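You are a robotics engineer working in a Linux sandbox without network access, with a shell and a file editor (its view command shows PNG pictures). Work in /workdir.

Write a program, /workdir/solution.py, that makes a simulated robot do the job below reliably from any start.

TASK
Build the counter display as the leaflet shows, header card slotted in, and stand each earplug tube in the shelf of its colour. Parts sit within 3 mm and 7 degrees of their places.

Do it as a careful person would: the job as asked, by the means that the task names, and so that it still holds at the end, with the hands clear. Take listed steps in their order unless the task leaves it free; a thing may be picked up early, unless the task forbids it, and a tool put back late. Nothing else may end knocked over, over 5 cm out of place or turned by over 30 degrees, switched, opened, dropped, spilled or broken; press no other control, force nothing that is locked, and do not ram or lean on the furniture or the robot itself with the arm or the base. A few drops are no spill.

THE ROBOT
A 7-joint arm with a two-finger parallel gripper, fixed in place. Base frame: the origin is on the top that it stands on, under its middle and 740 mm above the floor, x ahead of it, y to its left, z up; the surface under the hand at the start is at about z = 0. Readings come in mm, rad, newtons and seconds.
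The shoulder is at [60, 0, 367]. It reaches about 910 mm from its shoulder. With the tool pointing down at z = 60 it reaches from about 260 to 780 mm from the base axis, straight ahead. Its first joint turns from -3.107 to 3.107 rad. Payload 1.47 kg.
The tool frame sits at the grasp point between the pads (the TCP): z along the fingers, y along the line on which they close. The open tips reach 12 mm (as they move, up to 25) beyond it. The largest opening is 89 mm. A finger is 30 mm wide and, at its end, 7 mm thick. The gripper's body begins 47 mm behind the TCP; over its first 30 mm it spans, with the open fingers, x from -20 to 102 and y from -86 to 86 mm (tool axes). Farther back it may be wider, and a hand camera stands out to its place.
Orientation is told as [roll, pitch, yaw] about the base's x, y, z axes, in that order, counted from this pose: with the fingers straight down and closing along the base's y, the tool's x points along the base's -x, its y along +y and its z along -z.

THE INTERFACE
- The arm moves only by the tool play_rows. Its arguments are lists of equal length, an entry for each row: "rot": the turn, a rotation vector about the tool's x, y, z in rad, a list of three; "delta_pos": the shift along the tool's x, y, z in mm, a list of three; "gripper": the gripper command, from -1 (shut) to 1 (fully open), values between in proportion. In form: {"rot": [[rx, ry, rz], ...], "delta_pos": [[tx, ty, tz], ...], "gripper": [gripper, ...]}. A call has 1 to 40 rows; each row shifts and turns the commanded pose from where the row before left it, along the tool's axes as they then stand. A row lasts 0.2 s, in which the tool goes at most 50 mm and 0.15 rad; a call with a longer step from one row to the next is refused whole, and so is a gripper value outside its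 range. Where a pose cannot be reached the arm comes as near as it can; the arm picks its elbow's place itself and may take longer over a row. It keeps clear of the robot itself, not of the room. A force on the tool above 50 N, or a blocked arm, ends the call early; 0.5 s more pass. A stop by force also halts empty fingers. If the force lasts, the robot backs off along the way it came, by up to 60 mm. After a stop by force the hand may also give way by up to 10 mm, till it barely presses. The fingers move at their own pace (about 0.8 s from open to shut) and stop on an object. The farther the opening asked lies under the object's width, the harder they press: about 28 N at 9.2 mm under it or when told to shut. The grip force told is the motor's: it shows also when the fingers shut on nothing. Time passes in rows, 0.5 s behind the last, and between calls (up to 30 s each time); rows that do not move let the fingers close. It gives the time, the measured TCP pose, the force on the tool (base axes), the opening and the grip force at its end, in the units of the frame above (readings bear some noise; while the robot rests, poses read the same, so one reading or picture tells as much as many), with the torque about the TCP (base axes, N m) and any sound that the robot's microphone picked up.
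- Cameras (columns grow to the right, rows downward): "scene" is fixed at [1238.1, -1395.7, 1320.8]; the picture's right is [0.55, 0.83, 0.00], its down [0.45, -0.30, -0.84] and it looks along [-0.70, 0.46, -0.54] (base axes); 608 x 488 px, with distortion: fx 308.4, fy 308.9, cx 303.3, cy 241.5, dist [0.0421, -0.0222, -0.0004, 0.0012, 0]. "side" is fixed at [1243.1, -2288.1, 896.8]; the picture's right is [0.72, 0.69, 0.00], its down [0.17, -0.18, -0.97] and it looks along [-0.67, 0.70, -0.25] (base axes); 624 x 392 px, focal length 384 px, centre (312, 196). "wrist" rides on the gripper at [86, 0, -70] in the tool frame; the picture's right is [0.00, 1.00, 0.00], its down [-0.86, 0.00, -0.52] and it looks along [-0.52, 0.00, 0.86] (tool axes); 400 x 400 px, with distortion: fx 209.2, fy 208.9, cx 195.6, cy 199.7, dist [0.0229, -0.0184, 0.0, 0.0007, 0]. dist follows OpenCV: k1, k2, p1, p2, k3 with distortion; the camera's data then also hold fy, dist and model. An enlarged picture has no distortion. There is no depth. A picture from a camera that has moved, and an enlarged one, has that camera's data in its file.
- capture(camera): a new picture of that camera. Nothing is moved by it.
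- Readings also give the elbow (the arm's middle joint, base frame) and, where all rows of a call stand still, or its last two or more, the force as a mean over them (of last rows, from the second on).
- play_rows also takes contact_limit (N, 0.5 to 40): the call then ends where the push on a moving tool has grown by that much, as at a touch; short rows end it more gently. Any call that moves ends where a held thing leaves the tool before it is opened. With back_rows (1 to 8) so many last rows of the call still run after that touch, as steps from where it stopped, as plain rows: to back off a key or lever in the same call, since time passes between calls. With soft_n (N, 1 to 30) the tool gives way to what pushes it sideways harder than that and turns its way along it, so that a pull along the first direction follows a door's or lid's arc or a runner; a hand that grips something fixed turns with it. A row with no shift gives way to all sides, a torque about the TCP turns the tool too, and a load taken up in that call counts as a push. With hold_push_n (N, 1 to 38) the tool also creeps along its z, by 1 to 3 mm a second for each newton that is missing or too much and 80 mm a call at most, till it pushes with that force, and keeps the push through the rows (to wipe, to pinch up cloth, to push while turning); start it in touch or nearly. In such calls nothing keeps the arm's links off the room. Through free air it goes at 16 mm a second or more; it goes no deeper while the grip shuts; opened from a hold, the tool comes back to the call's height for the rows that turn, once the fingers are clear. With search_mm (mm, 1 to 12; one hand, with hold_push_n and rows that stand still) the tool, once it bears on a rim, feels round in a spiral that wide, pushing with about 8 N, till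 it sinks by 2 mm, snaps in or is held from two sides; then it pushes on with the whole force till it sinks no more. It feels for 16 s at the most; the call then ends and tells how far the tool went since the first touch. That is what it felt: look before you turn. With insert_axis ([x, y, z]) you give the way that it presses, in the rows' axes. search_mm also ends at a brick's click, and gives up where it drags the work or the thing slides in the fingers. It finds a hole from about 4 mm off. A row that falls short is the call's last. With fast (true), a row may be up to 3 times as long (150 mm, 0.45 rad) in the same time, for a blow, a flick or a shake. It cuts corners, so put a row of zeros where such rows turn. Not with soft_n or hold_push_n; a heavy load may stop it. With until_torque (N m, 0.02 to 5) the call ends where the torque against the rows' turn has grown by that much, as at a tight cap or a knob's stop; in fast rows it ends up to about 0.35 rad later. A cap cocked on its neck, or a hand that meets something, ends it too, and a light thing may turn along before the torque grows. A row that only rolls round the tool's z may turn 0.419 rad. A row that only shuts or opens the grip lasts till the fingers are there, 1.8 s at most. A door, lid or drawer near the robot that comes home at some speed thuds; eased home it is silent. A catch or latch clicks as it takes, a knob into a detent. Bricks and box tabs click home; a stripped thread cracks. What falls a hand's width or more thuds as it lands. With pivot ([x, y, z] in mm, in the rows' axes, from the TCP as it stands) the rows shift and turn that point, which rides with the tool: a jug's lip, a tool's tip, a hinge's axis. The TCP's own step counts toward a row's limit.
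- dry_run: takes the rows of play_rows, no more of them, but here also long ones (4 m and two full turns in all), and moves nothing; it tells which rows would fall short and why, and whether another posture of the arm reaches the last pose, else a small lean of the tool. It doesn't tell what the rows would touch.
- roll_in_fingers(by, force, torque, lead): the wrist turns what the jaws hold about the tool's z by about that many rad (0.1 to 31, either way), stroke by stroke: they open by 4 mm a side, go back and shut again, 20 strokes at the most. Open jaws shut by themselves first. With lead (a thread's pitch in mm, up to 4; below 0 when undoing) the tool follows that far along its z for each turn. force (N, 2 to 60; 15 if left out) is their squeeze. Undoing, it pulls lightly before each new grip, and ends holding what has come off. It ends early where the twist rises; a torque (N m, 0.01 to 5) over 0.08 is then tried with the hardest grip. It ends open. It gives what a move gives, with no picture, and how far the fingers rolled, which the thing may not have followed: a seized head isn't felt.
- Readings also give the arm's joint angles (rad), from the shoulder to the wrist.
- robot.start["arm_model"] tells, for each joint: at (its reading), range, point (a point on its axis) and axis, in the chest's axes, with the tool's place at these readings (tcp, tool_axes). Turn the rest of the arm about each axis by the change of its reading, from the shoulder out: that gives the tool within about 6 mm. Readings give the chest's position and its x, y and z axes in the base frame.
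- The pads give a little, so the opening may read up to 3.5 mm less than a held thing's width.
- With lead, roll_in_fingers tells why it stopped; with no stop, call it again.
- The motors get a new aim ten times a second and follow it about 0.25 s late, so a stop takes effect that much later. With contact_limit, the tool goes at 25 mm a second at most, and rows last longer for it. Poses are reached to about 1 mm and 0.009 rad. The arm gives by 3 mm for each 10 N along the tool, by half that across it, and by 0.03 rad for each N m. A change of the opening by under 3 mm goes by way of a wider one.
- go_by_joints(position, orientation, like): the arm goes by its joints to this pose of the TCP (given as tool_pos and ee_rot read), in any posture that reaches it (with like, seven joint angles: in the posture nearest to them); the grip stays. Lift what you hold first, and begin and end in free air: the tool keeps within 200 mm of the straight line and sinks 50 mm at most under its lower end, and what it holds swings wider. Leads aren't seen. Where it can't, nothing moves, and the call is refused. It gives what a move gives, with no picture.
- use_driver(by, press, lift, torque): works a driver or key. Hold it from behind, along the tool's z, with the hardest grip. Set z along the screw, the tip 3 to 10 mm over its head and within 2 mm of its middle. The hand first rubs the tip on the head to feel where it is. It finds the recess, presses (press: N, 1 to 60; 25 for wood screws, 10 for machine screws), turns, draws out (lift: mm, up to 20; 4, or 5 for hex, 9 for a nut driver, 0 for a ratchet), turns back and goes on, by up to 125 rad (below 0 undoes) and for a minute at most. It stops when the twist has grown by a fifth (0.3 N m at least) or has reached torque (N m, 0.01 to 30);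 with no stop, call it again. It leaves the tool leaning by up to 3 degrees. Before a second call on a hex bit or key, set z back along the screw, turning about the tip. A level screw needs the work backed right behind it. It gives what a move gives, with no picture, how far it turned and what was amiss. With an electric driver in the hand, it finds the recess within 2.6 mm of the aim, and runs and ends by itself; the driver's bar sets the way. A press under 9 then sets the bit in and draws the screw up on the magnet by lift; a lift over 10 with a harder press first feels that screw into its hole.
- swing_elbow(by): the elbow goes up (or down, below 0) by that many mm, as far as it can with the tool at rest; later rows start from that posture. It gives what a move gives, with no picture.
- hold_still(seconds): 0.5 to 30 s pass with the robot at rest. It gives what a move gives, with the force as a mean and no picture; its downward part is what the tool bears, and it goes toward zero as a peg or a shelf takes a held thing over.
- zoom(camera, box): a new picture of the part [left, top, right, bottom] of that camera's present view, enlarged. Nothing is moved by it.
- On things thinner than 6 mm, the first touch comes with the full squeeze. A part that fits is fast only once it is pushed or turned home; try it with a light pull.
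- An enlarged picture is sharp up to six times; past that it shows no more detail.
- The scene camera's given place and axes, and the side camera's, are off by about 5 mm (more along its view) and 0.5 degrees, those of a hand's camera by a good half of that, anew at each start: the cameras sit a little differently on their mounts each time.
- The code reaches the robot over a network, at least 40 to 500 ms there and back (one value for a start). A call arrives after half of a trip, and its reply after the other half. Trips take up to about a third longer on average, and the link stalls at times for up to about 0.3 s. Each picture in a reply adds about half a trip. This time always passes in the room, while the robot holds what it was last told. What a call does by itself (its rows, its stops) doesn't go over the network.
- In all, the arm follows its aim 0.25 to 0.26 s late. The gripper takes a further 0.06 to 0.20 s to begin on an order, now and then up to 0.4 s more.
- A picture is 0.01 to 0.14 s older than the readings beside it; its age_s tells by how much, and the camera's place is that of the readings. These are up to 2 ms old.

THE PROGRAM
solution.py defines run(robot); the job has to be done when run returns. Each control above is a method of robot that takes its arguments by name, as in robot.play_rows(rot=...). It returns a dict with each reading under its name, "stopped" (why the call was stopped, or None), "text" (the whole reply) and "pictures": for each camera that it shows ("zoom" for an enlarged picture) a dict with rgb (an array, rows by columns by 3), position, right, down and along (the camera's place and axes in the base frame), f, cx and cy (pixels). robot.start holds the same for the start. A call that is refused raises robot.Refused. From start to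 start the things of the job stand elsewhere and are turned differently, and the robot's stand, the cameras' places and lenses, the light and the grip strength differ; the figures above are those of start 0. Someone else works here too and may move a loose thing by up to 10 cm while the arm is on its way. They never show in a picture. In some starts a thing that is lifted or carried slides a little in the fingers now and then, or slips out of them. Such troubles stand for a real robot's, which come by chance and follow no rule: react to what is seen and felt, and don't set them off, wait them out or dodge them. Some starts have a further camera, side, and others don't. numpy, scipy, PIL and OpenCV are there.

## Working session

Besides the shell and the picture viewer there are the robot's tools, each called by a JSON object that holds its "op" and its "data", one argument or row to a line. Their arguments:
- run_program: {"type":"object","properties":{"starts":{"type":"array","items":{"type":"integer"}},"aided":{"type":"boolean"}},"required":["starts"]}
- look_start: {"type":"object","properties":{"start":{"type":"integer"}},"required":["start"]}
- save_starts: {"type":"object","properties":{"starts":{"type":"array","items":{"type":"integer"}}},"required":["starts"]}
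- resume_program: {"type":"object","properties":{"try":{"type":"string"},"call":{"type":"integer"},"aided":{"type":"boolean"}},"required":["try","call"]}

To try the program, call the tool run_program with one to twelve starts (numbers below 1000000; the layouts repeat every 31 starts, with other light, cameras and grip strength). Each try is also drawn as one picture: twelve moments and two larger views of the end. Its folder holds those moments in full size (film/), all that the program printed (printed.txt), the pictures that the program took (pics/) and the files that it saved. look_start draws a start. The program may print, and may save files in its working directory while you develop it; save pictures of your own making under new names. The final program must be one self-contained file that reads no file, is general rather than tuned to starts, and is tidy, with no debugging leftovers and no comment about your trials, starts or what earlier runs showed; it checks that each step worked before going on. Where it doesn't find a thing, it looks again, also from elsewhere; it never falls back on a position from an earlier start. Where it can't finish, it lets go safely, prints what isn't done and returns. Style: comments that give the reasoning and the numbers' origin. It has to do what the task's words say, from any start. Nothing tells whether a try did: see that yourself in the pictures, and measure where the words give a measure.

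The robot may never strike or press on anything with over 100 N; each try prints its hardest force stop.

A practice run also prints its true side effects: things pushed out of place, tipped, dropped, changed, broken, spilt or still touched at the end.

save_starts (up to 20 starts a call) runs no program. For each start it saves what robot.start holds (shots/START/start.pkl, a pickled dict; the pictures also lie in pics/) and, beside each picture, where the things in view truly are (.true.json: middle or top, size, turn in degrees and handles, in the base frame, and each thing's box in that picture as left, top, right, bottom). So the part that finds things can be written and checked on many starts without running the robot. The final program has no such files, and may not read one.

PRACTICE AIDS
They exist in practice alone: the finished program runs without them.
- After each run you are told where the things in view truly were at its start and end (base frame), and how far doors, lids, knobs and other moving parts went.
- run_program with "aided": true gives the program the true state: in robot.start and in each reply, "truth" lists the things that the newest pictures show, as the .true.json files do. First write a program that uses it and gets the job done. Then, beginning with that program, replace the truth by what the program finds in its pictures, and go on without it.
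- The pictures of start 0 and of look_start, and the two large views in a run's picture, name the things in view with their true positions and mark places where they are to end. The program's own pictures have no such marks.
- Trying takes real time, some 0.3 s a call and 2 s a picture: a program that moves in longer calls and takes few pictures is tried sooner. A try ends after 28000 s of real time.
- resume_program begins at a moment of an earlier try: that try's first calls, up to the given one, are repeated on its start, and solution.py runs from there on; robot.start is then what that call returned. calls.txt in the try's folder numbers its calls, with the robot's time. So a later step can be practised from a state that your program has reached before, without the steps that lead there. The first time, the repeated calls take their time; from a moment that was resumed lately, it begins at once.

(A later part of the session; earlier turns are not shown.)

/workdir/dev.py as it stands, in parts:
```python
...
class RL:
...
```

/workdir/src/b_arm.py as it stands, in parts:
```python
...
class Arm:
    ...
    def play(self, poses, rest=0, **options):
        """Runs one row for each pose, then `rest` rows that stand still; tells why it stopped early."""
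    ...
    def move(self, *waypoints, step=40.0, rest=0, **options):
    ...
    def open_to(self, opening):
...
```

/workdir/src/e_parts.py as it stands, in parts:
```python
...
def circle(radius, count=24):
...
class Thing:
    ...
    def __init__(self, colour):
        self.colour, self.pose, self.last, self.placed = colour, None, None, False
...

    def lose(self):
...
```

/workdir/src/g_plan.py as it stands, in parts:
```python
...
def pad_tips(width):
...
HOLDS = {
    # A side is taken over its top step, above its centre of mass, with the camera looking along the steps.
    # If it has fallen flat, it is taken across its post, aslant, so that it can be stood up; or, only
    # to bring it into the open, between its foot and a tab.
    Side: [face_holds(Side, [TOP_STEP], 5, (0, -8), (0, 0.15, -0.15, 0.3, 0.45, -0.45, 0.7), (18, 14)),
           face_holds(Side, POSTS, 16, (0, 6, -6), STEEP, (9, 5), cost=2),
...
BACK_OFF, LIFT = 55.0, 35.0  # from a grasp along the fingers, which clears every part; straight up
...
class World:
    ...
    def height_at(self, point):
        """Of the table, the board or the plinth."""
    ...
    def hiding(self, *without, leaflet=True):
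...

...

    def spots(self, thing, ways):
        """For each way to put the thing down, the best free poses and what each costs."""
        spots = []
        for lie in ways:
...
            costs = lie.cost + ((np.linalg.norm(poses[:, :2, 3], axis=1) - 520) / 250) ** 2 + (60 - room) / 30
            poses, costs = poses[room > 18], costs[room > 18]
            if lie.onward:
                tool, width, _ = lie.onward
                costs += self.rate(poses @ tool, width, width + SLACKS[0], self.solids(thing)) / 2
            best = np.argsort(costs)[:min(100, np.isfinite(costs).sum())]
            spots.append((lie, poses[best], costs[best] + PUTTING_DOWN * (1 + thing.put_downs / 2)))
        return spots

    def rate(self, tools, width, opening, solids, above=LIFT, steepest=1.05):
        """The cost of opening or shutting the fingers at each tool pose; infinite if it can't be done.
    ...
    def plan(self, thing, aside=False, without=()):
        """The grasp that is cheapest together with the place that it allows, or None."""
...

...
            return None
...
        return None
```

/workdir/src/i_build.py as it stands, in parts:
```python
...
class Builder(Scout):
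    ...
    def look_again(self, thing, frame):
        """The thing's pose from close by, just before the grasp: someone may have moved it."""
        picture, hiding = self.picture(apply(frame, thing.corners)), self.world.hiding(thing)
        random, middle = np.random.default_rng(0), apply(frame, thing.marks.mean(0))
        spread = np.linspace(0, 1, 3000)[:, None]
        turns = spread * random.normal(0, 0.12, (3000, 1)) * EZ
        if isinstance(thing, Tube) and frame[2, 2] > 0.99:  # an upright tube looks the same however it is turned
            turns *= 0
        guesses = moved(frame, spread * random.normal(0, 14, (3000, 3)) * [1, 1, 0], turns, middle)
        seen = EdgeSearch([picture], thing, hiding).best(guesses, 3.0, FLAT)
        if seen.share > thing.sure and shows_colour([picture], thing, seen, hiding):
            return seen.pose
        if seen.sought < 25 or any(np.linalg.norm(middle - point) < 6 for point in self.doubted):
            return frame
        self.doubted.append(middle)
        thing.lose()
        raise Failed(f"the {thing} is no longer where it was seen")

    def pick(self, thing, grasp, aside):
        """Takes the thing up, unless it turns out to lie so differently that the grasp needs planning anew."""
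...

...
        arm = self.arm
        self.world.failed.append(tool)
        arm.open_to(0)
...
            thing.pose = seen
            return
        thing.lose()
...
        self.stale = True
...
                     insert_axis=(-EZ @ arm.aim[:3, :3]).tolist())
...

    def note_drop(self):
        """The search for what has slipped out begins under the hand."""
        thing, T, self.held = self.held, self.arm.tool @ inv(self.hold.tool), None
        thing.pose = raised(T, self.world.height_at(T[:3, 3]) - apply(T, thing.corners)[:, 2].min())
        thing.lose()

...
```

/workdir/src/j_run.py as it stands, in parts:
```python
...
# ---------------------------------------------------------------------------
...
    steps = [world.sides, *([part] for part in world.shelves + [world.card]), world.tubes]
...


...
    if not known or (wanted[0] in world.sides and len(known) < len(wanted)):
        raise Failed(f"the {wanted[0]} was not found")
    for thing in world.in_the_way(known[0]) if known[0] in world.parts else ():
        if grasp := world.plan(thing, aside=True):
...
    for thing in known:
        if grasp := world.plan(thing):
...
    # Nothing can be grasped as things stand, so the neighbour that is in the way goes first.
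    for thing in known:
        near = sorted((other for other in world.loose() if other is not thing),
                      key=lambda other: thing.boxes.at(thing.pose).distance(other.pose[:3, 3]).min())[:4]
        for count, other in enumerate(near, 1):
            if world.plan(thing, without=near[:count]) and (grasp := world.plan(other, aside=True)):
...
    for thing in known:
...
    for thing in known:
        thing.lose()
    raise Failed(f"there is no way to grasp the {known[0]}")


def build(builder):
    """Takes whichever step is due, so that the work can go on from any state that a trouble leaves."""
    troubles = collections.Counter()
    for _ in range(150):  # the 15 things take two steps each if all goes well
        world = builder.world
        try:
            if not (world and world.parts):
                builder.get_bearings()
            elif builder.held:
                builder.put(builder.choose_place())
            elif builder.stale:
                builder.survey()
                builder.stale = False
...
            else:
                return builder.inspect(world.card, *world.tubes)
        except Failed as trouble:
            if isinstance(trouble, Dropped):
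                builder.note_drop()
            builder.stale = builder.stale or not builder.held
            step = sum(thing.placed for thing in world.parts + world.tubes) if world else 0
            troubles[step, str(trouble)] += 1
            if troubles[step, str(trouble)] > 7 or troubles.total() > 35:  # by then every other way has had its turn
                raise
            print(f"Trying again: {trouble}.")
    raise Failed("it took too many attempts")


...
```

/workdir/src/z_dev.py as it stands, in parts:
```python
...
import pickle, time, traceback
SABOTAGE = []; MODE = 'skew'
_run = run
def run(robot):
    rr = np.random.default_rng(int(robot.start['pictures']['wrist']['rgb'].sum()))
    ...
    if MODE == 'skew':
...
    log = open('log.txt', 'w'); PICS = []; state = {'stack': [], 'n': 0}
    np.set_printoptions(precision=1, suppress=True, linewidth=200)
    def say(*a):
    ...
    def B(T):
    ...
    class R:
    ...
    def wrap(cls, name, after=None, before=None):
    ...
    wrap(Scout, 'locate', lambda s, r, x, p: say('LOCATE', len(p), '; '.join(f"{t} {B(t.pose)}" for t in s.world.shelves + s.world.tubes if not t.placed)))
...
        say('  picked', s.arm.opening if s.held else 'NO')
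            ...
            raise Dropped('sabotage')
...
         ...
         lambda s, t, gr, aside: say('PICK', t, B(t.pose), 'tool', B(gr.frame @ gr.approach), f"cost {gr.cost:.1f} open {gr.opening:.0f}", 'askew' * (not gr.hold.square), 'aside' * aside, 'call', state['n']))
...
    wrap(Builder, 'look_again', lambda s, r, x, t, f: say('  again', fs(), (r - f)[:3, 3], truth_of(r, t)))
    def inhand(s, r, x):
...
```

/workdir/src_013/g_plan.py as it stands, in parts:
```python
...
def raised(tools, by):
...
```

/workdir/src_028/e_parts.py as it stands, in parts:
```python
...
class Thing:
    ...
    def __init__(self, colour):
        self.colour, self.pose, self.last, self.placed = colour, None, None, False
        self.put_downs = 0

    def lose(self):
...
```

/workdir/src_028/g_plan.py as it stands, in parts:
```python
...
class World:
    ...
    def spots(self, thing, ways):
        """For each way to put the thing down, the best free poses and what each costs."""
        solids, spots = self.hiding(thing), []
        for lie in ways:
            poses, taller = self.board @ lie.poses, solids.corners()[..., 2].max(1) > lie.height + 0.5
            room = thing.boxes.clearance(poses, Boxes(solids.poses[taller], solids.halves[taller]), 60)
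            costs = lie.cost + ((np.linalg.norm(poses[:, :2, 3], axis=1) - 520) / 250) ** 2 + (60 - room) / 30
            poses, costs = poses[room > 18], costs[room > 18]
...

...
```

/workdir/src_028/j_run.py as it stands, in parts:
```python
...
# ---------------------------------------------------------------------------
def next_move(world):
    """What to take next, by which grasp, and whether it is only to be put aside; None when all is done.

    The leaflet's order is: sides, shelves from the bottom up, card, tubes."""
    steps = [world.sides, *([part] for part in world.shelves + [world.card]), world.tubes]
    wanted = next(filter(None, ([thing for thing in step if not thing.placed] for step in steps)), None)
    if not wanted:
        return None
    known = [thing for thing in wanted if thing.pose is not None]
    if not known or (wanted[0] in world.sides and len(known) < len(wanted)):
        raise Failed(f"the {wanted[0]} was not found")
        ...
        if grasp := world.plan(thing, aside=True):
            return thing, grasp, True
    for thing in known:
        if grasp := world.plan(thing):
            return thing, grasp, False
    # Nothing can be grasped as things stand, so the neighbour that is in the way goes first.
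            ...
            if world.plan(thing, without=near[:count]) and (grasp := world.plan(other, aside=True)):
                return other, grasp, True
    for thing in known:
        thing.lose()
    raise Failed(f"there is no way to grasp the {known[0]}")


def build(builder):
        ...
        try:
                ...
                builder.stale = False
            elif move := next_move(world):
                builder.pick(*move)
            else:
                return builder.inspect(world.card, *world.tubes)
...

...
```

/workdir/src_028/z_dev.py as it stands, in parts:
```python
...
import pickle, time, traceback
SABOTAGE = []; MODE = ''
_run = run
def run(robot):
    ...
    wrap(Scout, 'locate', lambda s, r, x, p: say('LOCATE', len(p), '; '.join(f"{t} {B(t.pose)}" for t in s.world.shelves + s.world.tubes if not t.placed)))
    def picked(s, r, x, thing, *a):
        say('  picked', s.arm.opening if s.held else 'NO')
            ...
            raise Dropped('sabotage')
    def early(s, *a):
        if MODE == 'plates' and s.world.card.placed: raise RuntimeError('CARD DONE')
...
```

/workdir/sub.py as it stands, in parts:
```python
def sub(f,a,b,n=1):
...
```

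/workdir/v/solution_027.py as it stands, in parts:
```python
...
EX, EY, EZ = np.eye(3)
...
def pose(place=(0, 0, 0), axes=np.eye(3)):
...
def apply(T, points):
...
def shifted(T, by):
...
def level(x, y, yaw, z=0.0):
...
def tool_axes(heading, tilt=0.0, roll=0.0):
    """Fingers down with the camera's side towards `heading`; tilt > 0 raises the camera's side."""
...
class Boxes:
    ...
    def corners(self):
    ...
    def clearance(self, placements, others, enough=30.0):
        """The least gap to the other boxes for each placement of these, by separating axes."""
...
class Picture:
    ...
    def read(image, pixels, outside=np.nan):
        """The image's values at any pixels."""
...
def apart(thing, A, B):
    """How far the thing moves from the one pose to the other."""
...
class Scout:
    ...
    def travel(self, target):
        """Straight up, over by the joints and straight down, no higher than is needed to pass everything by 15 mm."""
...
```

```bash
cd /workdir && sed -i "s/MODE = 'skew'$/MODE = ''/" src/z_dev.py && ./build.sh && python3 summ.py 029 | cut -c1-330; for s in 249 280 257 282; do echo $s; grep -h -A6 "PICK .* shelf.*askew" runs/029_start$s/log.txt | cut -c1-150 | head -14; done
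```

```text
2031 solution.py
249 (L1) ref0 miss0 surv10 spot0 346 fingers did not get hold of blue shelf. | 441 blue shelf is no longer where it was seen. | 495 there is no way to grasp blue shelf. | 576 there is no way to grasp blue shelf. | 657 there is no way to grasp blue shelf. | 735 there is no way to grasp blue shelf. | 817 there is no way to grasp b
257 (L9) ref0 miss0 surv1 spot0 if MODE in ('plates', 'skew') and all(t.placed for t in s.world.shelves): raise RuntimeError('CARD DONE') | RuntimeError: CARD DONE 00 cpu 129 calls 187 pics 33
280 (L1) ref0 miss0 surv5 spot1 340 fingers did not get hold of blue shelf. | 474 it slipped out of fingers. | 576 fingers did not get hold of blue shelf. | 686 it slipped out of fingers. | if MODE in ('plates', 'skew') and all(t.placed for t in s.world.shelves): raise RuntimeError('CARD DONE') | RuntimeError: CARD DONE 98 cpu 3
282 (L3) ref0 miss0 surv16 spot1 323 fingers did not get hold of red shelf. | 449 fingers did not get hold of red shelf. | 616 fingers did not get hold of red shelf. | 792 fingers did not get hold of red shelf. | 908 fingers did not get hold of red shelf. | 1023 fingers did not get hold of red shelf. | 1263 fingers did not get h
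249
   299 PICK blue shelf [ 374.1 -114.     7.5] tilt0 yaw97 tool [ 362.7 -103.2   32.3] tilt40v yaw-43 cost 18.4 open 89 askew  call 162
   336   again #30 0.44/586 [-1.2  0.3  0. ] [err [-0.3 -0.2 -0.5] tilt 0/0]
   346 !!!! Trying again: the fingers did not get hold of the blue shelf.
   403   close blue shelf #41 0.41/2041 [395.4 -96.4   7.5] tilt0 yaw-80 [err [-0.7  1.  -0.5] tilt 0/0]
   403 LOCATE 8 blue shelf [395.4 -96.4   7.5] tilt0 yaw-80; blue tube [-270.7  176.4   23.5] tilt0 yaw113; blue tube [ -46.1 -112.4   34.5] tilt0 yaw
   403 PICK blue shelf [395.4 -96.4   7.5] tilt0 yaw-80 tool [383.4 -86.4  32.3] tilt40v yaw-40 cost 18.2 open 89 askew  call 217
   441 !!!! Trying again: the blue shelf is no longer where it was seen.
   495   close blue shelf #53 0.43/1968 [ 459.7 -145.2    7.5] tilt0 yaw101 [err [-0.5  0.1 -0.5] tilt 0/0]
   495 LOCATE 8 blue shelf [ 459.7 -145.2    7.5] tilt0 yaw101; blue tube [-270.7  176.4   23.5] tilt0 yaw113; blue tube [ -46.1 -112.4   34.5] tilt0 
   495 !!!! Trying again: there is no way to grasp the blue shelf.
   576   close blue shelf #64 0.42/1967 [ 459.9 -145.6    7.5] tilt0 yaw100 [err [-0.4 -0.2 -0.5] tilt 0/0]
   576 LOCATE 8 blue shelf [ 459.9 -145.6    7.5] tilt0 yaw100; blue tube [-270.7  176.4   23.5] tilt0 yaw113; blue tube [ -46.1 -112.4   34.5] tilt0 
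280
   294 PICK blue shelf [ 374.1 -114.1    7.5] tilt0 yaw96 tool [ 362.7 -103.3   32.3] tilt40v yaw-44 cost 18.4 open 89 askew  call 158
   331   again #29 0.41/592 [-0.8  0.2  0. ] [err [-0.1 -0.2 -0.5] tilt 0/0]
   335     play_rows {} stopped in row 1: the held thing left the tool; the commanded pose is now the measured one  op 0.0 F [-0.8, -0.2, 2.5]
   340 !!!! Trying again: the fingers did not get hold of the blue shelf.
   371   plausible header card True #37 0.38/1150 342 col 0.88 [-208.7  113.9    8.7] tilt1 yaw-0
   371   plausible header card True #37 0.38/1157 344 col 0.89 [-208.7  114.1    8.6] tilt1 yaw-1
   371   plausible header card False #37 0.12/1209 49 col 0.03 [-4.7 35.7 92.1] tilt2 yaw-1
--
   429 PICK blue shelf [404.6 -92.5   7.5] tilt0 yaw103 tool [392.  -83.   32.3] tilt40v yaw-37 cost 18.3 open 89 askew  call 222
   467   again #44 0.40/587 [-0.2  0.2  0. ] [err [-0.2  0.4 -0.5] tilt 0/0]
   473     play_rows {} stopped in row 4: the held thing left the tool; the commanded pose is now the measured one  op 0.0 F [0.6, -0.4, 1.4]
   474 !!!! Trying again: it slipped out of the fingers.
   530   close blue shelf #55 0.42/2040 [ 402.6 -104.     7.5] tilt0 yaw124 [err [ 0.1 -0.2 -0.5] tilt 0/0]
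   530 LOCATE 8 blue shelf [ 402.6 -104.     7.5] tilt0 yaw124; blue tube [-270.3  178.1   23.5] tilt0 yaw28; blue tube [ -45.8 -112.    34.5] tilt0 y
257
282
   280 PICK red shelf [383.7 -63.1  13.1] tilt8 yaw70 tool [373.7 -71.1  39.5] tilt34v yaw26 cost 17.9 open 89 askew  call 153
   313   again #33 0.39/583 [-0.  -0.3  0. ] [err [-0.4 -0.3 -0. ] tilt 8/7]
   323 !!!! Trying again: the fingers did not get hold of the red shelf.
   382   close red shelf #44 0.41/2096 [371.4 -38.3  13.8] tilt9 yaw-111 [err [ 0.4  0.9 -0.3] tilt 9/8]
   411   close green tube #47 0.53/515 [313.7 167.    9.1] tilt90 yaw-172 [err [ 0.7 -0.3  0. ] tilt 90/90]
   411 LOCATE 8 red shelf [371.4 -38.3  13.8] tilt9 yaw-111; green shelf [228.4  63.4  18.6] tilt0 yaw-24; blue shelf [225.3 -40.   18.6] tilt0 yaw0; 
   411 PICK red shelf [371.4 -38.3  13.8] tilt9 yaw-111 tool [361.8 -46.1  40.5] tilt33v yaw26 cost 17.9 open 89 askew  call 216
   440   again #48 0.39/583 [ 0.  -0.2  0. ] [err [ 0.4  0.7 -0.3] tilt 9/8]
   443     play_rows {} stopped in row 2: the held thing left the tool; the commanded pose is now the measured one  op 0.0 F [1.0, 0.2, 1.7]
   449 !!!! Trying again: the fingers did not get hold of the red shelf.
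   506   close red shelf #59 0.41/2083 [338.  -13.3  18.6] tilt0 yaw91 [err [-0.  -0.1 -0.5] tilt 0/0]
   544   close blue tube #62 0.58/468 [-194.3 -110.1   34.6] tilt0 yaw-127 [err [-0.4 -0.1 -0. ] tilt 0/0]
   562   close green tube #65 0.53/513 [313.6 167.1   9.1] tilt90 yaw-172 [err [ 0.5 -0.2  0. ] tilt 90/90]
--
```

```bash
cd /workdir && cp src_028/g_plan.py src/g_plan.py && python3 - <<'E'
from sub import sub
sub('g_plan.py','''        solids, spots = self.hiding(thing), []
        for lie in ways:
            poses, taller = self.board @ lie.poses, solids.corners()[..., 2].max(1) > lie.height + 0.5
            room = thing.boxes.clearance(poses, Boxes(solids.poses[taller], solids.halves[taller]), 60)
''','''        spots = []
        for lie in ways:
            poses = self.board @ lie.poses
            room = self.room_round(thing, poses, lie.height, 60)
''')
sub('g_plan.py','''    def spots(self, thing, ways):
''','''    def room_round(self, thing, poses, height, enough):
        """How far the thing, in each of these poses, stays from all that rises above the height at which it rests."""
        solids = self.hiding(thing)
        taller = solids.corners()[..., 2].max(1) > height + 0.5
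        return thing.boxes.clearance(poses, Boxes(solids.poses[taller], solids.halves[taller]), enough)

    def spots(self, thing, ways):
''')
s=open('src/g_plan.py').read().rstrip('\n')
s+='''

    def plan_drag(self, thing):
        """For a flat thing that can't be grasped: how the shut fingertips bear on its middle, and by what shift
        they draw it nearer or away from its neighbours; or None."""
        heights, solids = apply(thing.pose, thing.corners)[:, 2], self.solids(thing)
        if np.ptp(heights) > 17:  # it leans, or it is a tube and would roll
            return None
        middle = np.append(apply(thing.pose, thing.inside.mean(0))[:2], heights.max())
        shifts = np.array([(x, y, 0) for length in (25, 45, 70) for x, y in circle(length, 16)])
        ways = np.linspace(0 * shifts, shifts, 6)
        poses = np.array([shifted(thing.pose, way) for way in ways.reshape(-1, 3)])
        room = self.room_round(thing, poses, self.height_at(middle), 30).reshape(6, -1)
        ease = room - np.maximum(np.linalg.norm((middle + ways)[..., :2], axis=2) - 780, 0)  # 780: the upright reach
        gains = (ease[-1] - ease[0]) * (room.min(0) > np.minimum(room[0], 4) - 0.5)
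        leaning = [tool_axes(heading, tilt) for heading in np.arange(24) * np.pi / 12 for tilt in (0.4, 0.6, 0.8, 1.0)]
        tools = np.array([pose(middle - min(pad_tips(0) @ R.T, key=lambda tip: tip[2]), R) for R in leaning])
        at_first = self.rate(tools, 0, 0, solids)
        for shift in shifts[np.argsort(-gains)[:np.sum(gains > 10)]]:
            costs = at_first + self.rate(shifted(tools, shift), 0, 0, solids)
            if costs.min() < np.inf:
                return tools[costs.argmin()], shift
        return None


'''
open('src/g_plan.py','w').write(s)
sub('i_build.py','''    def note_drop(self):
''','''    def drag(self, thing, tool, shift):
        """Bears down on the thing, which follows the tips, and draws it along; the next survey tells how far."""
        arm = self.arm
        self.world.failed.append(tool)
        arm.open_to(0)
        self.travel(raised(tool, LIFT))
        seen = self.look_again(thing, thing.pose)
        if apart(thing, seen, thing.pose) > 4:
            thing.pose = seen
            return
        thing.lose()
        self.stale = True
        if arm.move(raised(tool, -12), step=3, contact_limit=3):  # the tips may sink into a shelf's middle hole
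            arm.play([shifted(arm.aim, share * shift) for share in np.linspace(0, 1, 20)], hold_push_n=6,
                     insert_axis=(-EZ @ arm.aim[:3, :3]).tolist())
        arm.move(raised(arm.aim, LIFT + 12), step=7)

    def note_drop(self):
''')
sub('j_run.py','''def next_move(world):
    """What to take next, by which grasp, and whether it is only to be put aside; None when all is done.

    The leaflet's order is: sides, shelves from the bottom up, card, tubes."""
    steps = [world.sides, *([part] for part in world.shelves + [world.card]), world.tubes]
    wanted = next(filter(None, ([thing for thing in step if not thing.placed] for step in steps)), None)
    if not wanted:
        return None
    known = [thing for thing in wanted if thing.pose is not None]
''','''def due(world):
    """The things of the first step that isn't done.  The leaflet's order: sides, shelves from below, card, tubes."""
    steps = [world.sides, *([part] for part in world.shelves + [world.card]), world.tubes]
    return next(filter(None, ([thing for thing in step if not thing.placed] for step in steps)), [])


def fetch(builder, wanted):
    """Takes up one of these things, or first does what has to be done so that one can be taken and set in."""
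    world, known = builder.world, [thing for thing in wanted if thing.pose is not None]
''')
sub('j_run.py','return thing, grasp, True','return builder.pick(thing, grasp, aside=True)')
sub('j_run.py','return thing, grasp, False','return builder.pick(thing, grasp, aside=False)')
sub('j_run.py','''                return other, grasp, True
    for thing in known:
        thing.lose()
''','''                return builder.pick(other, grasp, aside=True)
    for thing in known:
        if thing.drags < 4 and (stroke := world.plan_drag(thing)):
            return builder.drag(thing, *stroke)
    for thing in known:
        thing.lose()
''')
sub('j_run.py','''            elif move := next_move(world):
                builder.pick(*move)
''','''            elif wanted := due(world):
                fetch(builder, wanted)
''')
sub('e_parts.py','        self.put_downs = 0\n','        self.put_downs, self.drags = 0, 0\n')
sub('i_build.py','''        thing.lose()
        self.stale = True
        if arm.move(raised(tool, -12)''','''        thing.lose()
        thing.drags += 1
        self.stale = True
        if arm.move(raised(tool, -12)''')
sub('z_dev.py',"SABOTAGE = []; MODE = ''","SABOTAGE = []; MODE = 'skew'")
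sub('z_dev.py',"        for k in (3, 4): HOLDS[Shelf][k].costs[:] += 20\n","""        oldplan = World.plan
        World.plan = lambda s, t, *a, **k: None if isinstance(t, Shelf) and not t.drags and np.ptp(apply(t.pose, t.corners)[:, 2]) < 17 and np.hypot(*t.pose[:2, 3]) > 730 and s.plan_drag(t) else oldplan(s, t, *a, **k)
""")
sub('z_dev.py',"def picked(s, r, x, thing, *a):","def picked(s, r, x, thing, *a, **k):")
sub('z_dev.py',"def early(s, *a):","def early(s, *a, **k):")
sub('z_dev.py',"    wrap(Builder, 'look_again',","    wrap(Builder, 'drag', None, lambda s, t, tool, shift: say('DRAG', t, B(t.pose), 'tool', B(tool), shift @ s.world.board[:3, :3]))\n    wrap(Builder, 'look_again',")
E
sed -n '/    def play/,/    def jump/p' src/b_arm.py | grep -v '^$' | head -62; grep -n "    def open_to" -A12 src/b_arm.py; cat > t.py <<'E'
from dev import *
r=RL('028_start249');w=r.world(41);b=w.shelves[2]
for P in ((863,-75,96),(930,-16,100),(843,16,97)):
    b.pose=level(*P[:2],np.radians(P[2]),7.5);t0=time.time();d=w.plan_drag(b)
    print(P,d and (d[0][:3,2:].T.round(2).tolist(),d[1].round()),round(time.time()-t0,1))
    if d: b.pose=shifted(b.pose,d[1]);g=w.plan(b);print('  then',g and round(g.cost,1))
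E
timeout 300 python3 -u t.py
```

```text
    def play(self, poses, rest=0, **options):
        """Runs one row for each pose, then `rest` rows that stand still; tells why it stopped early."""
        poses = list(poses) or [self.aim]
        poses += poses[-1:] * rest
        for first in range(0, len(poses), 40):
            part = poses[first:first + 40]
            steps = [inv(A) @ B for A, B in zip([self.aim] + part, part)]
            self.reply = self.robot.play_rows(rot=[turn_of(S).tolist() for S in steps],
                                              delta_pos=[S[:3, 3].tolist() for S in steps],
                                              gripper=[self.grip] * len(steps), **options)
            stopped = self.reply["stopped"]
            far, turned = gap(part[-1], self.tool)
            self.aim = part[-1]
            # Poses are reached to 1 mm and 0.009 rad, so a miss of five times that is a row that fell short.
            if stopped or far > 6 or turned > 0.04 or "hold_push_n" in options:
                self.aim = self.tool
            self.check_hold()
            if stopped:
                return stopped
        return None
    def steps(self, waypoints, step=40.0):
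        """Rows along straight lines, within the 50 mm and 0.15 rad that a row may take."""
        rows, here = [], self.aim
        for there in waypoints:
            far, turned = gap(here, there)
            count = max(1, int(np.ceil(max(far / step, turned / 0.13))))
            rows += [between(here, there, (i + 1) / count) for i in range(count)]
            here = there
        return rows
    def move(self, *waypoints, step=40.0, rest=0, **options):
        return self.play(self.steps(waypoints, step), rest, **options)
    def jump(self, target, like):
180:    def open_to(self, opening):
181-        self.holding = None
182-        self.grip = float(np.clip(2 * opening / FULL_OPENING - 1, -1, 1))
183-        self.play([self.aim], rest=2)
184-
185-Traceback (most recent call last):
  File "/workdir/t.py", line 4, in <module>
    b.pose=level(*P[:2],np.radians(P[2]),7.5);t0=time.time();d=w.plan_drag(b)
                                                               ~~~~~~~~~~~^^^
  File "/workdir/src/g_plan.py", line 395, in plan_drag
    costs = at_first + self.rate(shifted(tools, shift), 0, 0, solids)
                                 ~~~~~~~^^^^^^^^^^^^^^
  File "/workdir/src/a_head.py", line 64, in shifted
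    return pose(T[:3, 3] + by, T[:3, :3])
                ~~~~~~~~~^~~~
ValueError: operands could not be broadcast together with shapes (3,4) (3,) 
```

```bash
cd /workdir && ls && wc -l src/*.py && cat src/a_head.py | sed -n 1,140p
```

```text
__pycache__
build.sh
cl.py
det.py
dev.py
drops.py
dropt.py
ds.py
feas.py
inhand.py
lg.sh
lib0.py
lint.py
loc.py
mont.py
o0.txt
o1.txt
ortho.py
pics
plates.py
reg.py
runs
shots
slips.py
solution.py
src
src_013
src_015
src_017
src_021
src_023
src_025
src_027
src_028
src_pre
start0
sub.py
summ.py
t.py
t2.py
t3.py
t4.py
tab.py
v
   108 src/a_head.py
   185 src/b_arm.py
    71 src/c_boxes.py
   212 src/d_vision.py
   125 src/d_wedges.py
   165 src/e_parts.py
   202 src/f_find.py
   400 src/g_plan.py
   256 src/h_work.py
   260 src/i_build.py
    92 src/j_run.py
    43 src/t1.py
    54 src/t2.py
    40 src/t3.py
    38 src/t4.py
    17 src/t5.py
   123 src/z_dev.py
  2391 total
"""Builds the counter display and fills it with the earplug tubes.

The hand's camera finds the board, reads the shelves' order from the leaflet and finds the loose things.
Then, thing by thing: plan a grasp together with the place that it allows, look again from close by, grasp,
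look how the thing sits in the fingers, lower it by touch, let go, and look whether it sits in its place.
A thing that can't be set in from the way it lies is first put down somewhere handier.  Whenever a step
fails or something may have moved, everything is surveyed anew and the work goes on from what is seen.
"""
import collections
import functools
import itertools

import cv2
import numpy as np
from numpy.linalg import inv
from scipy import ndimage
from scipy.spatial.transform import Rotation

# ---------------------------------------------------------------------------
# Geometry helpers.  Lengths are mm, angles rad; a pose is a 4 x 4 matrix.
# ---------------------------------------------------------------------------
EX, EY, EZ = np.eye(3)
TOOL_DOWN = np.diag([-1.0, 1.0, -1.0])  # the tool's axes at roll = pitch = yaw = 0


def turn(vector):
    return Rotation.from_rotvec(vector).as_matrix()


def turn_of(matrix):
    return Rotation.from_matrix(matrix[..., :3, :3]).as_rotvec()


def turning(start, end):
    """The shortest turn from one direction to another."""
    axis = np.cross(start, end)
    return turn(unit(axis) * np.arctan2(np.linalg.norm(axis), start @ end))


def pose(place=(0, 0, 0), axes=np.eye(3)):
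    T = np.eye(4)
    T[:3, :3], T[:3, 3] = axes, place
    return T


def apply(T, points):
    return np.asarray(points, float) @ T[:3, :3].T + T[:3, 3]


def placed(poses, points):
    """The points under each of the poses."""
    return points @ poses[:, :3, :3].transpose(0, 2, 1) + poses[:, None, :3, 3]


def moved(poses, shifts, turns, pivots):
    """The poses, or copies of one pose, each turned about its pivot and then shifted."""
    motions = np.tile(np.eye(4), (len(turns), 1, 1))
    motions[:, :3, :3] = turn(turns)
    motions[:, :3, 3] = shifts + pivots - (motions[:, :3, :3] @ np.asarray(pivots, float)[..., None])[..., 0]
    return motions @ poses


def shifted(T, by):
    return pose(T[:3, 3] + by, T[:3, :3])


def raised(poses, by):
    return pose((0, 0, by)) @ poses


def unit(v):
    return v / np.maximum(np.linalg.norm(v, axis=-1, keepdims=True), 1e-9)


def gap(A, B):
    """Distance and angle between two poses."""
    return np.linalg.norm(A[:3, 3] - B[:3, 3]), np.linalg.norm(turn_of(inv(A) @ B))


def between(A, B, share):
    return pose(A[:3, 3] + share * (B[:3, 3] - A[:3, 3]), A[:3, :3] @ turn(share * turn_of(inv(A) @ B)))


def level(x, y, yaw, z=0.0):
    return pose((x, y, z), turn(EZ * yaw))


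def grid(*axes):
    return np.stack(np.meshgrid(*axes, indexing="ij"), -1)


def tool_axes(heading, tilt=0.0, roll=0.0):
    """Fingers down with the camera's side towards `heading`; tilt > 0 raises the camera's side."""
    return turn(EZ * (heading + np.pi)) @ turn(EY * tilt) @ turn(EX * roll) @ TOOL_DOWN


class Failed(Exception):
    """A step did not work; the caller may try it in another way."""


class NoWay(Failed):
    """The hand can't get to a pose; it has touched nothing."""


class Dropped(Failed):
    """The held thing has left the fingers."""
```

```bash
cd /workdir && for f in g_plan.py i_build.py j_run.py e_parts.py b_arm.py z_dev.py; do echo "=== $f"; diff src_028/$f src/$f; done; cat t.py
```

```text
=== g_plan.py
284a285,290
>     def room_round(self, thing, poses, height, enough):
>         """How far the thing, in each of these poses, stays from all that rises above the height at which it rests."""
>         solids = self.hiding(thing)
>         taller = solids.corners()[..., 2].max(1) > height + 0.5
>         return thing.boxes.clearance(poses, Boxes(solids.poses[taller], solids.halves[taller]), enough)
> 
287c293
<         solids, spots = self.hiding(thing), []
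---
>         spots = []
289,290c295,296
<             poses, taller = self.board @ lie.poses, solids.corners()[..., 2].max(1) > lie.height + 0.5
<             room = thing.boxes.clearance(poses, Boxes(solids.poses[taller], solids.halves[taller]), 60)
---
>             poses = self.board @ lie.poses
>             room = self.room_round(thing, poses, lie.height, 60)
370a377,398
> 
>     def plan_drag(self, thing):
>         """For a flat thing that can't be grasped: how the shut fingertips bear on its middle, and by what shift
>         they draw it nearer or away from its neighbours; or None."""
>         heights, solids = apply(thing.pose, thing.corners)[:, 2], self.solids(thing)
>         if np.ptp(heights) > 17:  # it leans, or it is a tube and would roll
>             return None
>         middle = np.append(apply(thing.pose, thing.inside.mean(0))[:2], heights.max())
>         shifts = np.array([(x, y, 0) for length in (25, 45, 70) for x, y in circle(length, 16)])
>         ways = np.linspace(0 * shifts, shifts, 6)
>         poses = np.array([shifted(thing.pose, way) for way in ways.reshape(-1, 3)])
>         room = self.room_round(thing, poses, self.height_at(middle), 30).reshape(6, -1)
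>         ease = room - np.maximum(np.linalg.norm((middle + ways)[..., :2], axis=2) - 780, 0)  # 780: the upright reach
>         gains = (ease[-1] - ease[0]) * (room.min(0) > np.minimum(room[0], 4) - 0.5)
>         leaning = [tool_axes(heading, tilt) for heading in np.arange(24) * np.pi / 12 for tilt in (0.4, 0.6, 0.8, 1.0)]
>         tools = np.array([pose(middle - min(pad_tips(0) @ R.T, key=lambda tip: tip[2]), R) for R in leaning])
>         at_first = self.rate(tools, 0, 0, solids)
>         for shift in shifts[np.argsort(-gains)[:np.sum(gains > 10)]]:
>             costs = at_first + self.rate(shifted(tools, shift), 0, 0, solids)
>             if costs.min() < np.inf:
>                 return tools[costs.argmin()], shift
>         return None
=== i_build.py
74a75,92
>     def drag(self, thing, tool, shift):
>         """Bears down on the thing, which follows the tips, and draws it along; the next survey tells how far."""
>         arm = self.arm
>         self.world.failed.append(tool)
>         arm.open_to(0)
>         self.travel(raised(tool, LIFT))
>         seen = self.look_again(thing, thing.pose)
>         if apart(thing, seen, thing.pose) > 4:
>             thing.pose = seen
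>             return
>         thing.lose()
>         thing.drags += 1
>         self.stale = True
>         if arm.move(raised(tool, -12), step=3, contact_limit=3):  # the tips may sink into a shelf's middle hole
>             arm.play([shifted(arm.aim, share * shift) for share in np.linspace(0, 1, 20)], hold_push_n=6,
>                      insert_axis=(-EZ @ arm.aim[:3, :3]).tolist())
>         arm.move(raised(arm.aim, LIFT + 12), step=7)
> 
=== j_run.py
4,7c4,5
< def next_move(world):
<     """What to take next, by which grasp, and whether it is only to be put aside; None when all is done.
< 
<     The leaflet's order is: sides, shelves from the bottom up, card, tubes."""
---
> def due(world):
>     """The things of the first step that isn't done.  The leaflet's order: sides, shelves from below, card, tubes."""
9,12c7,12
<     wanted = next(filter(None, ([thing for thing in step if not thing.placed] for step in steps)), None)
<     if not wanted:
<         return None
<     known = [thing for thing in wanted if thing.pose is not None]
---
>     return next(filter(None, ([thing for thing in step if not thing.placed] for step in steps)), [])
> 
> 
> def fetch(builder, wanted):
>     """Takes up one of these things, or first does what has to be done so that one can be taken and set in."""
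>     world, known = builder.world, [thing for thing in wanted if thing.pose is not None]
17c17
<             return thing, grasp, True
---
>             return builder.pick(thing, grasp, aside=True)
20c20
<             return thing, grasp, False
---
>             return builder.pick(thing, grasp, aside=False)
27c27,30
<                 return other, grasp, True
---
>                 return builder.pick(other, grasp, aside=True)
>     for thing in known:
>         if thing.drags < 4 and (stroke := world.plan_drag(thing)):
>             return builder.drag(thing, *stroke)
46,47c49,50
<             elif move := next_move(world):
<                 builder.pick(*move)
---
>             elif wanted := due(world):
>                 fetch(builder, wanted)
=== e_parts.py
74c74
<         self.put_downs = 0
---
>         self.put_downs, self.drags = 0, 0
=== b_arm.py
48c48,49
<         reached = self.solve(T, q, np.arange(len(T)), WITHOUT_SWING)
---
>         near = np.linalg.norm(wrist - self.points[1], axis=1) < 730  # that point gets 725 mm from the shoulder at most
>         reached = self.solve(T, q, np.flatnonzero(near), WITHOUT_SWING)
=== z_dev.py
5c5
< SABOTAGE = []; MODE = ''
---
> SABOTAGE = []; MODE = 'skew'
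9a10,12
>     if MODE == 'skew':
>         oldplan = World.plan
>         World.plan = lambda s, t, *a, **k: None if isinstance(t, Shelf) and not t.drags and np.ptp(apply(t.pose, t.corners)[:, 2]) < 17 and np.hypot(*t.pose[:2, 3]) > 730 and s.plan_drag(t) else oldplan(s, t, *a, **k)
71c74
<     def picked(s, r, x, thing, *a):
---
>     def picked(s, r, x, thing, *a, **k):
80,81c83,84
<     def early(s, *a):
<         if MODE == 'plates' and s.world.card.placed: raise RuntimeError('CARD DONE')
---
>     def early(s, *a, **k):
>         if MODE in ('plates', 'skew') and all(t.placed for t in s.world.shelves): raise RuntimeError('CARD DONE')
84a88
>     wrap(Builder, 'drag', None, lambda s, t, tool, shift: say('DRAG', t, B(t.pose), 'tool', B(tool), shift @ s.world.board[:3, :3]))
from dev import *
r=RL('028_start249');w=r.world(41);b=w.shelves[2]
for P in ((863,-75,96),(930,-16,100),(843,16,97)):
    b.pose=level(*P[:2],np.radians(P[2]),7.5);t0=time.time();d=w.plan_drag(b)
    print(P,d and (d[0][:3,2:].T.round(2).tolist(),d[1].round()),round(time.time()-t0,1))
    if d: b.pose=shifted(b.pose,d[1]);g=w.plan(b);print('  then',g and round(g.cost,1))
```

```bash
cd /workdir && python3 - <<'E'
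from sub import sub
sub('a_head.py','''def shifted(T, by):
    return pose(T[:3, 3] + by, T[:3, :3])


def raised(poses, by):
    return pose((0, 0, by)) @ poses
''','''def shifted(poses, by):
    return pose(by) @ poses


def raised(poses, by):
    return shifted(poses, by * EZ)
''')
E
grep -n "raised(" src/*.py | grep -v "^src/t" | head -40; ./build.sh dev; timeout 300 python3 -u t.py
```

```text
src/a_head.py:67:def raised(poses, by):
src/b_arm.py:169:            self.move(raised(self.aim, 100), contact_limit=10)
src/g_plan.py:230:        return raised(T, self.height_at(middle) - apply(T, thing.corners)[:, 2].min())
src/g_plan.py:242:            square.share > free.share or search.thing.boxes.clearance([raised(square.pose, 1)], search.hiding)[0] > -2)
src/g_plan.py:315:                            (raised(tools, above), width)):
src/g_plan.py:319:                room = hand.clearance(raised(poses[left], 2), solids + ROBOT_BOXES.grown(10), 8)
src/g_plan.py:323:        for poses in (tools, backed(tools), raised(tools, above)):
src/g_plan.py:341:                released = raised(poses[cheap], drop)
src/h_work.py:84:        arm.move(raised(arm.aim, max(0, ALOFT + 20 - arm.aim[2, 3])), step=5, contact_limit=10)
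src/i_build.py:68:        clear = self.room([raised(arm.aim, h) for h in heights], 3) > 2
src/i_build.py:69:        arm.move(raised(arm.aim, heights[clear.argmax()]), step=7)
src/i_build.py:80:        self.travel(raised(tool, LIFT))
src/i_build.py:88:        if arm.move(raised(tool, -12), step=3, contact_limit=3):  # the tips may sink into a shelf's middle hole
src/i_build.py:91:        arm.move(raised(arm.aim, LIFT + 12), step=7)
src/i_build.py:96:        thing.pose = raised(T, self.world.height_at(T[:3, 3]) - apply(T, thing.corners)[:, 2].min())
src/i_build.py:169:        above = raised(tool, clear)
src/i_build.py:171:        touched = arm.move(raised(tool, -10), step=3, contact_limit=4)  # aimed 10 mm too deep, so that touch ends it
src/i_build.py:177:            arm.move(raised(arm.aim, max(0, above[2, 3] + 18 - arm.aim[2, 3])), step=7)
src/i_build.py:196:        self.arm.move(raised(self.arm.aim, -self.arm.aim[2, 3]), step=5, contact_limit=4)
src/i_build.py:215:        roomy = hand.clearance([raised(arm.aim, 2)], self.world.solids(thing), 3)[0] > 2
src/i_build.py:218:        arm.move(backed(raised(arm.aim, 1), 30), step=8)
src/z_dev.py:81:            a.holding = None; a.grip = 1.0; a.play([a.aim], rest=5); a.move(raised(a.aim, 60)); say('  SABOTAGE')
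2199 solution.py
(863, -75, 96) ([[0.56, -0.0, -0.83], [861.68, -75.0, 43.49]], array([-49., -49.,   0.])) 0.6
  then 9.3
(930, -16, 100) None 6.4
(843, 16, 97) None 0.4
```

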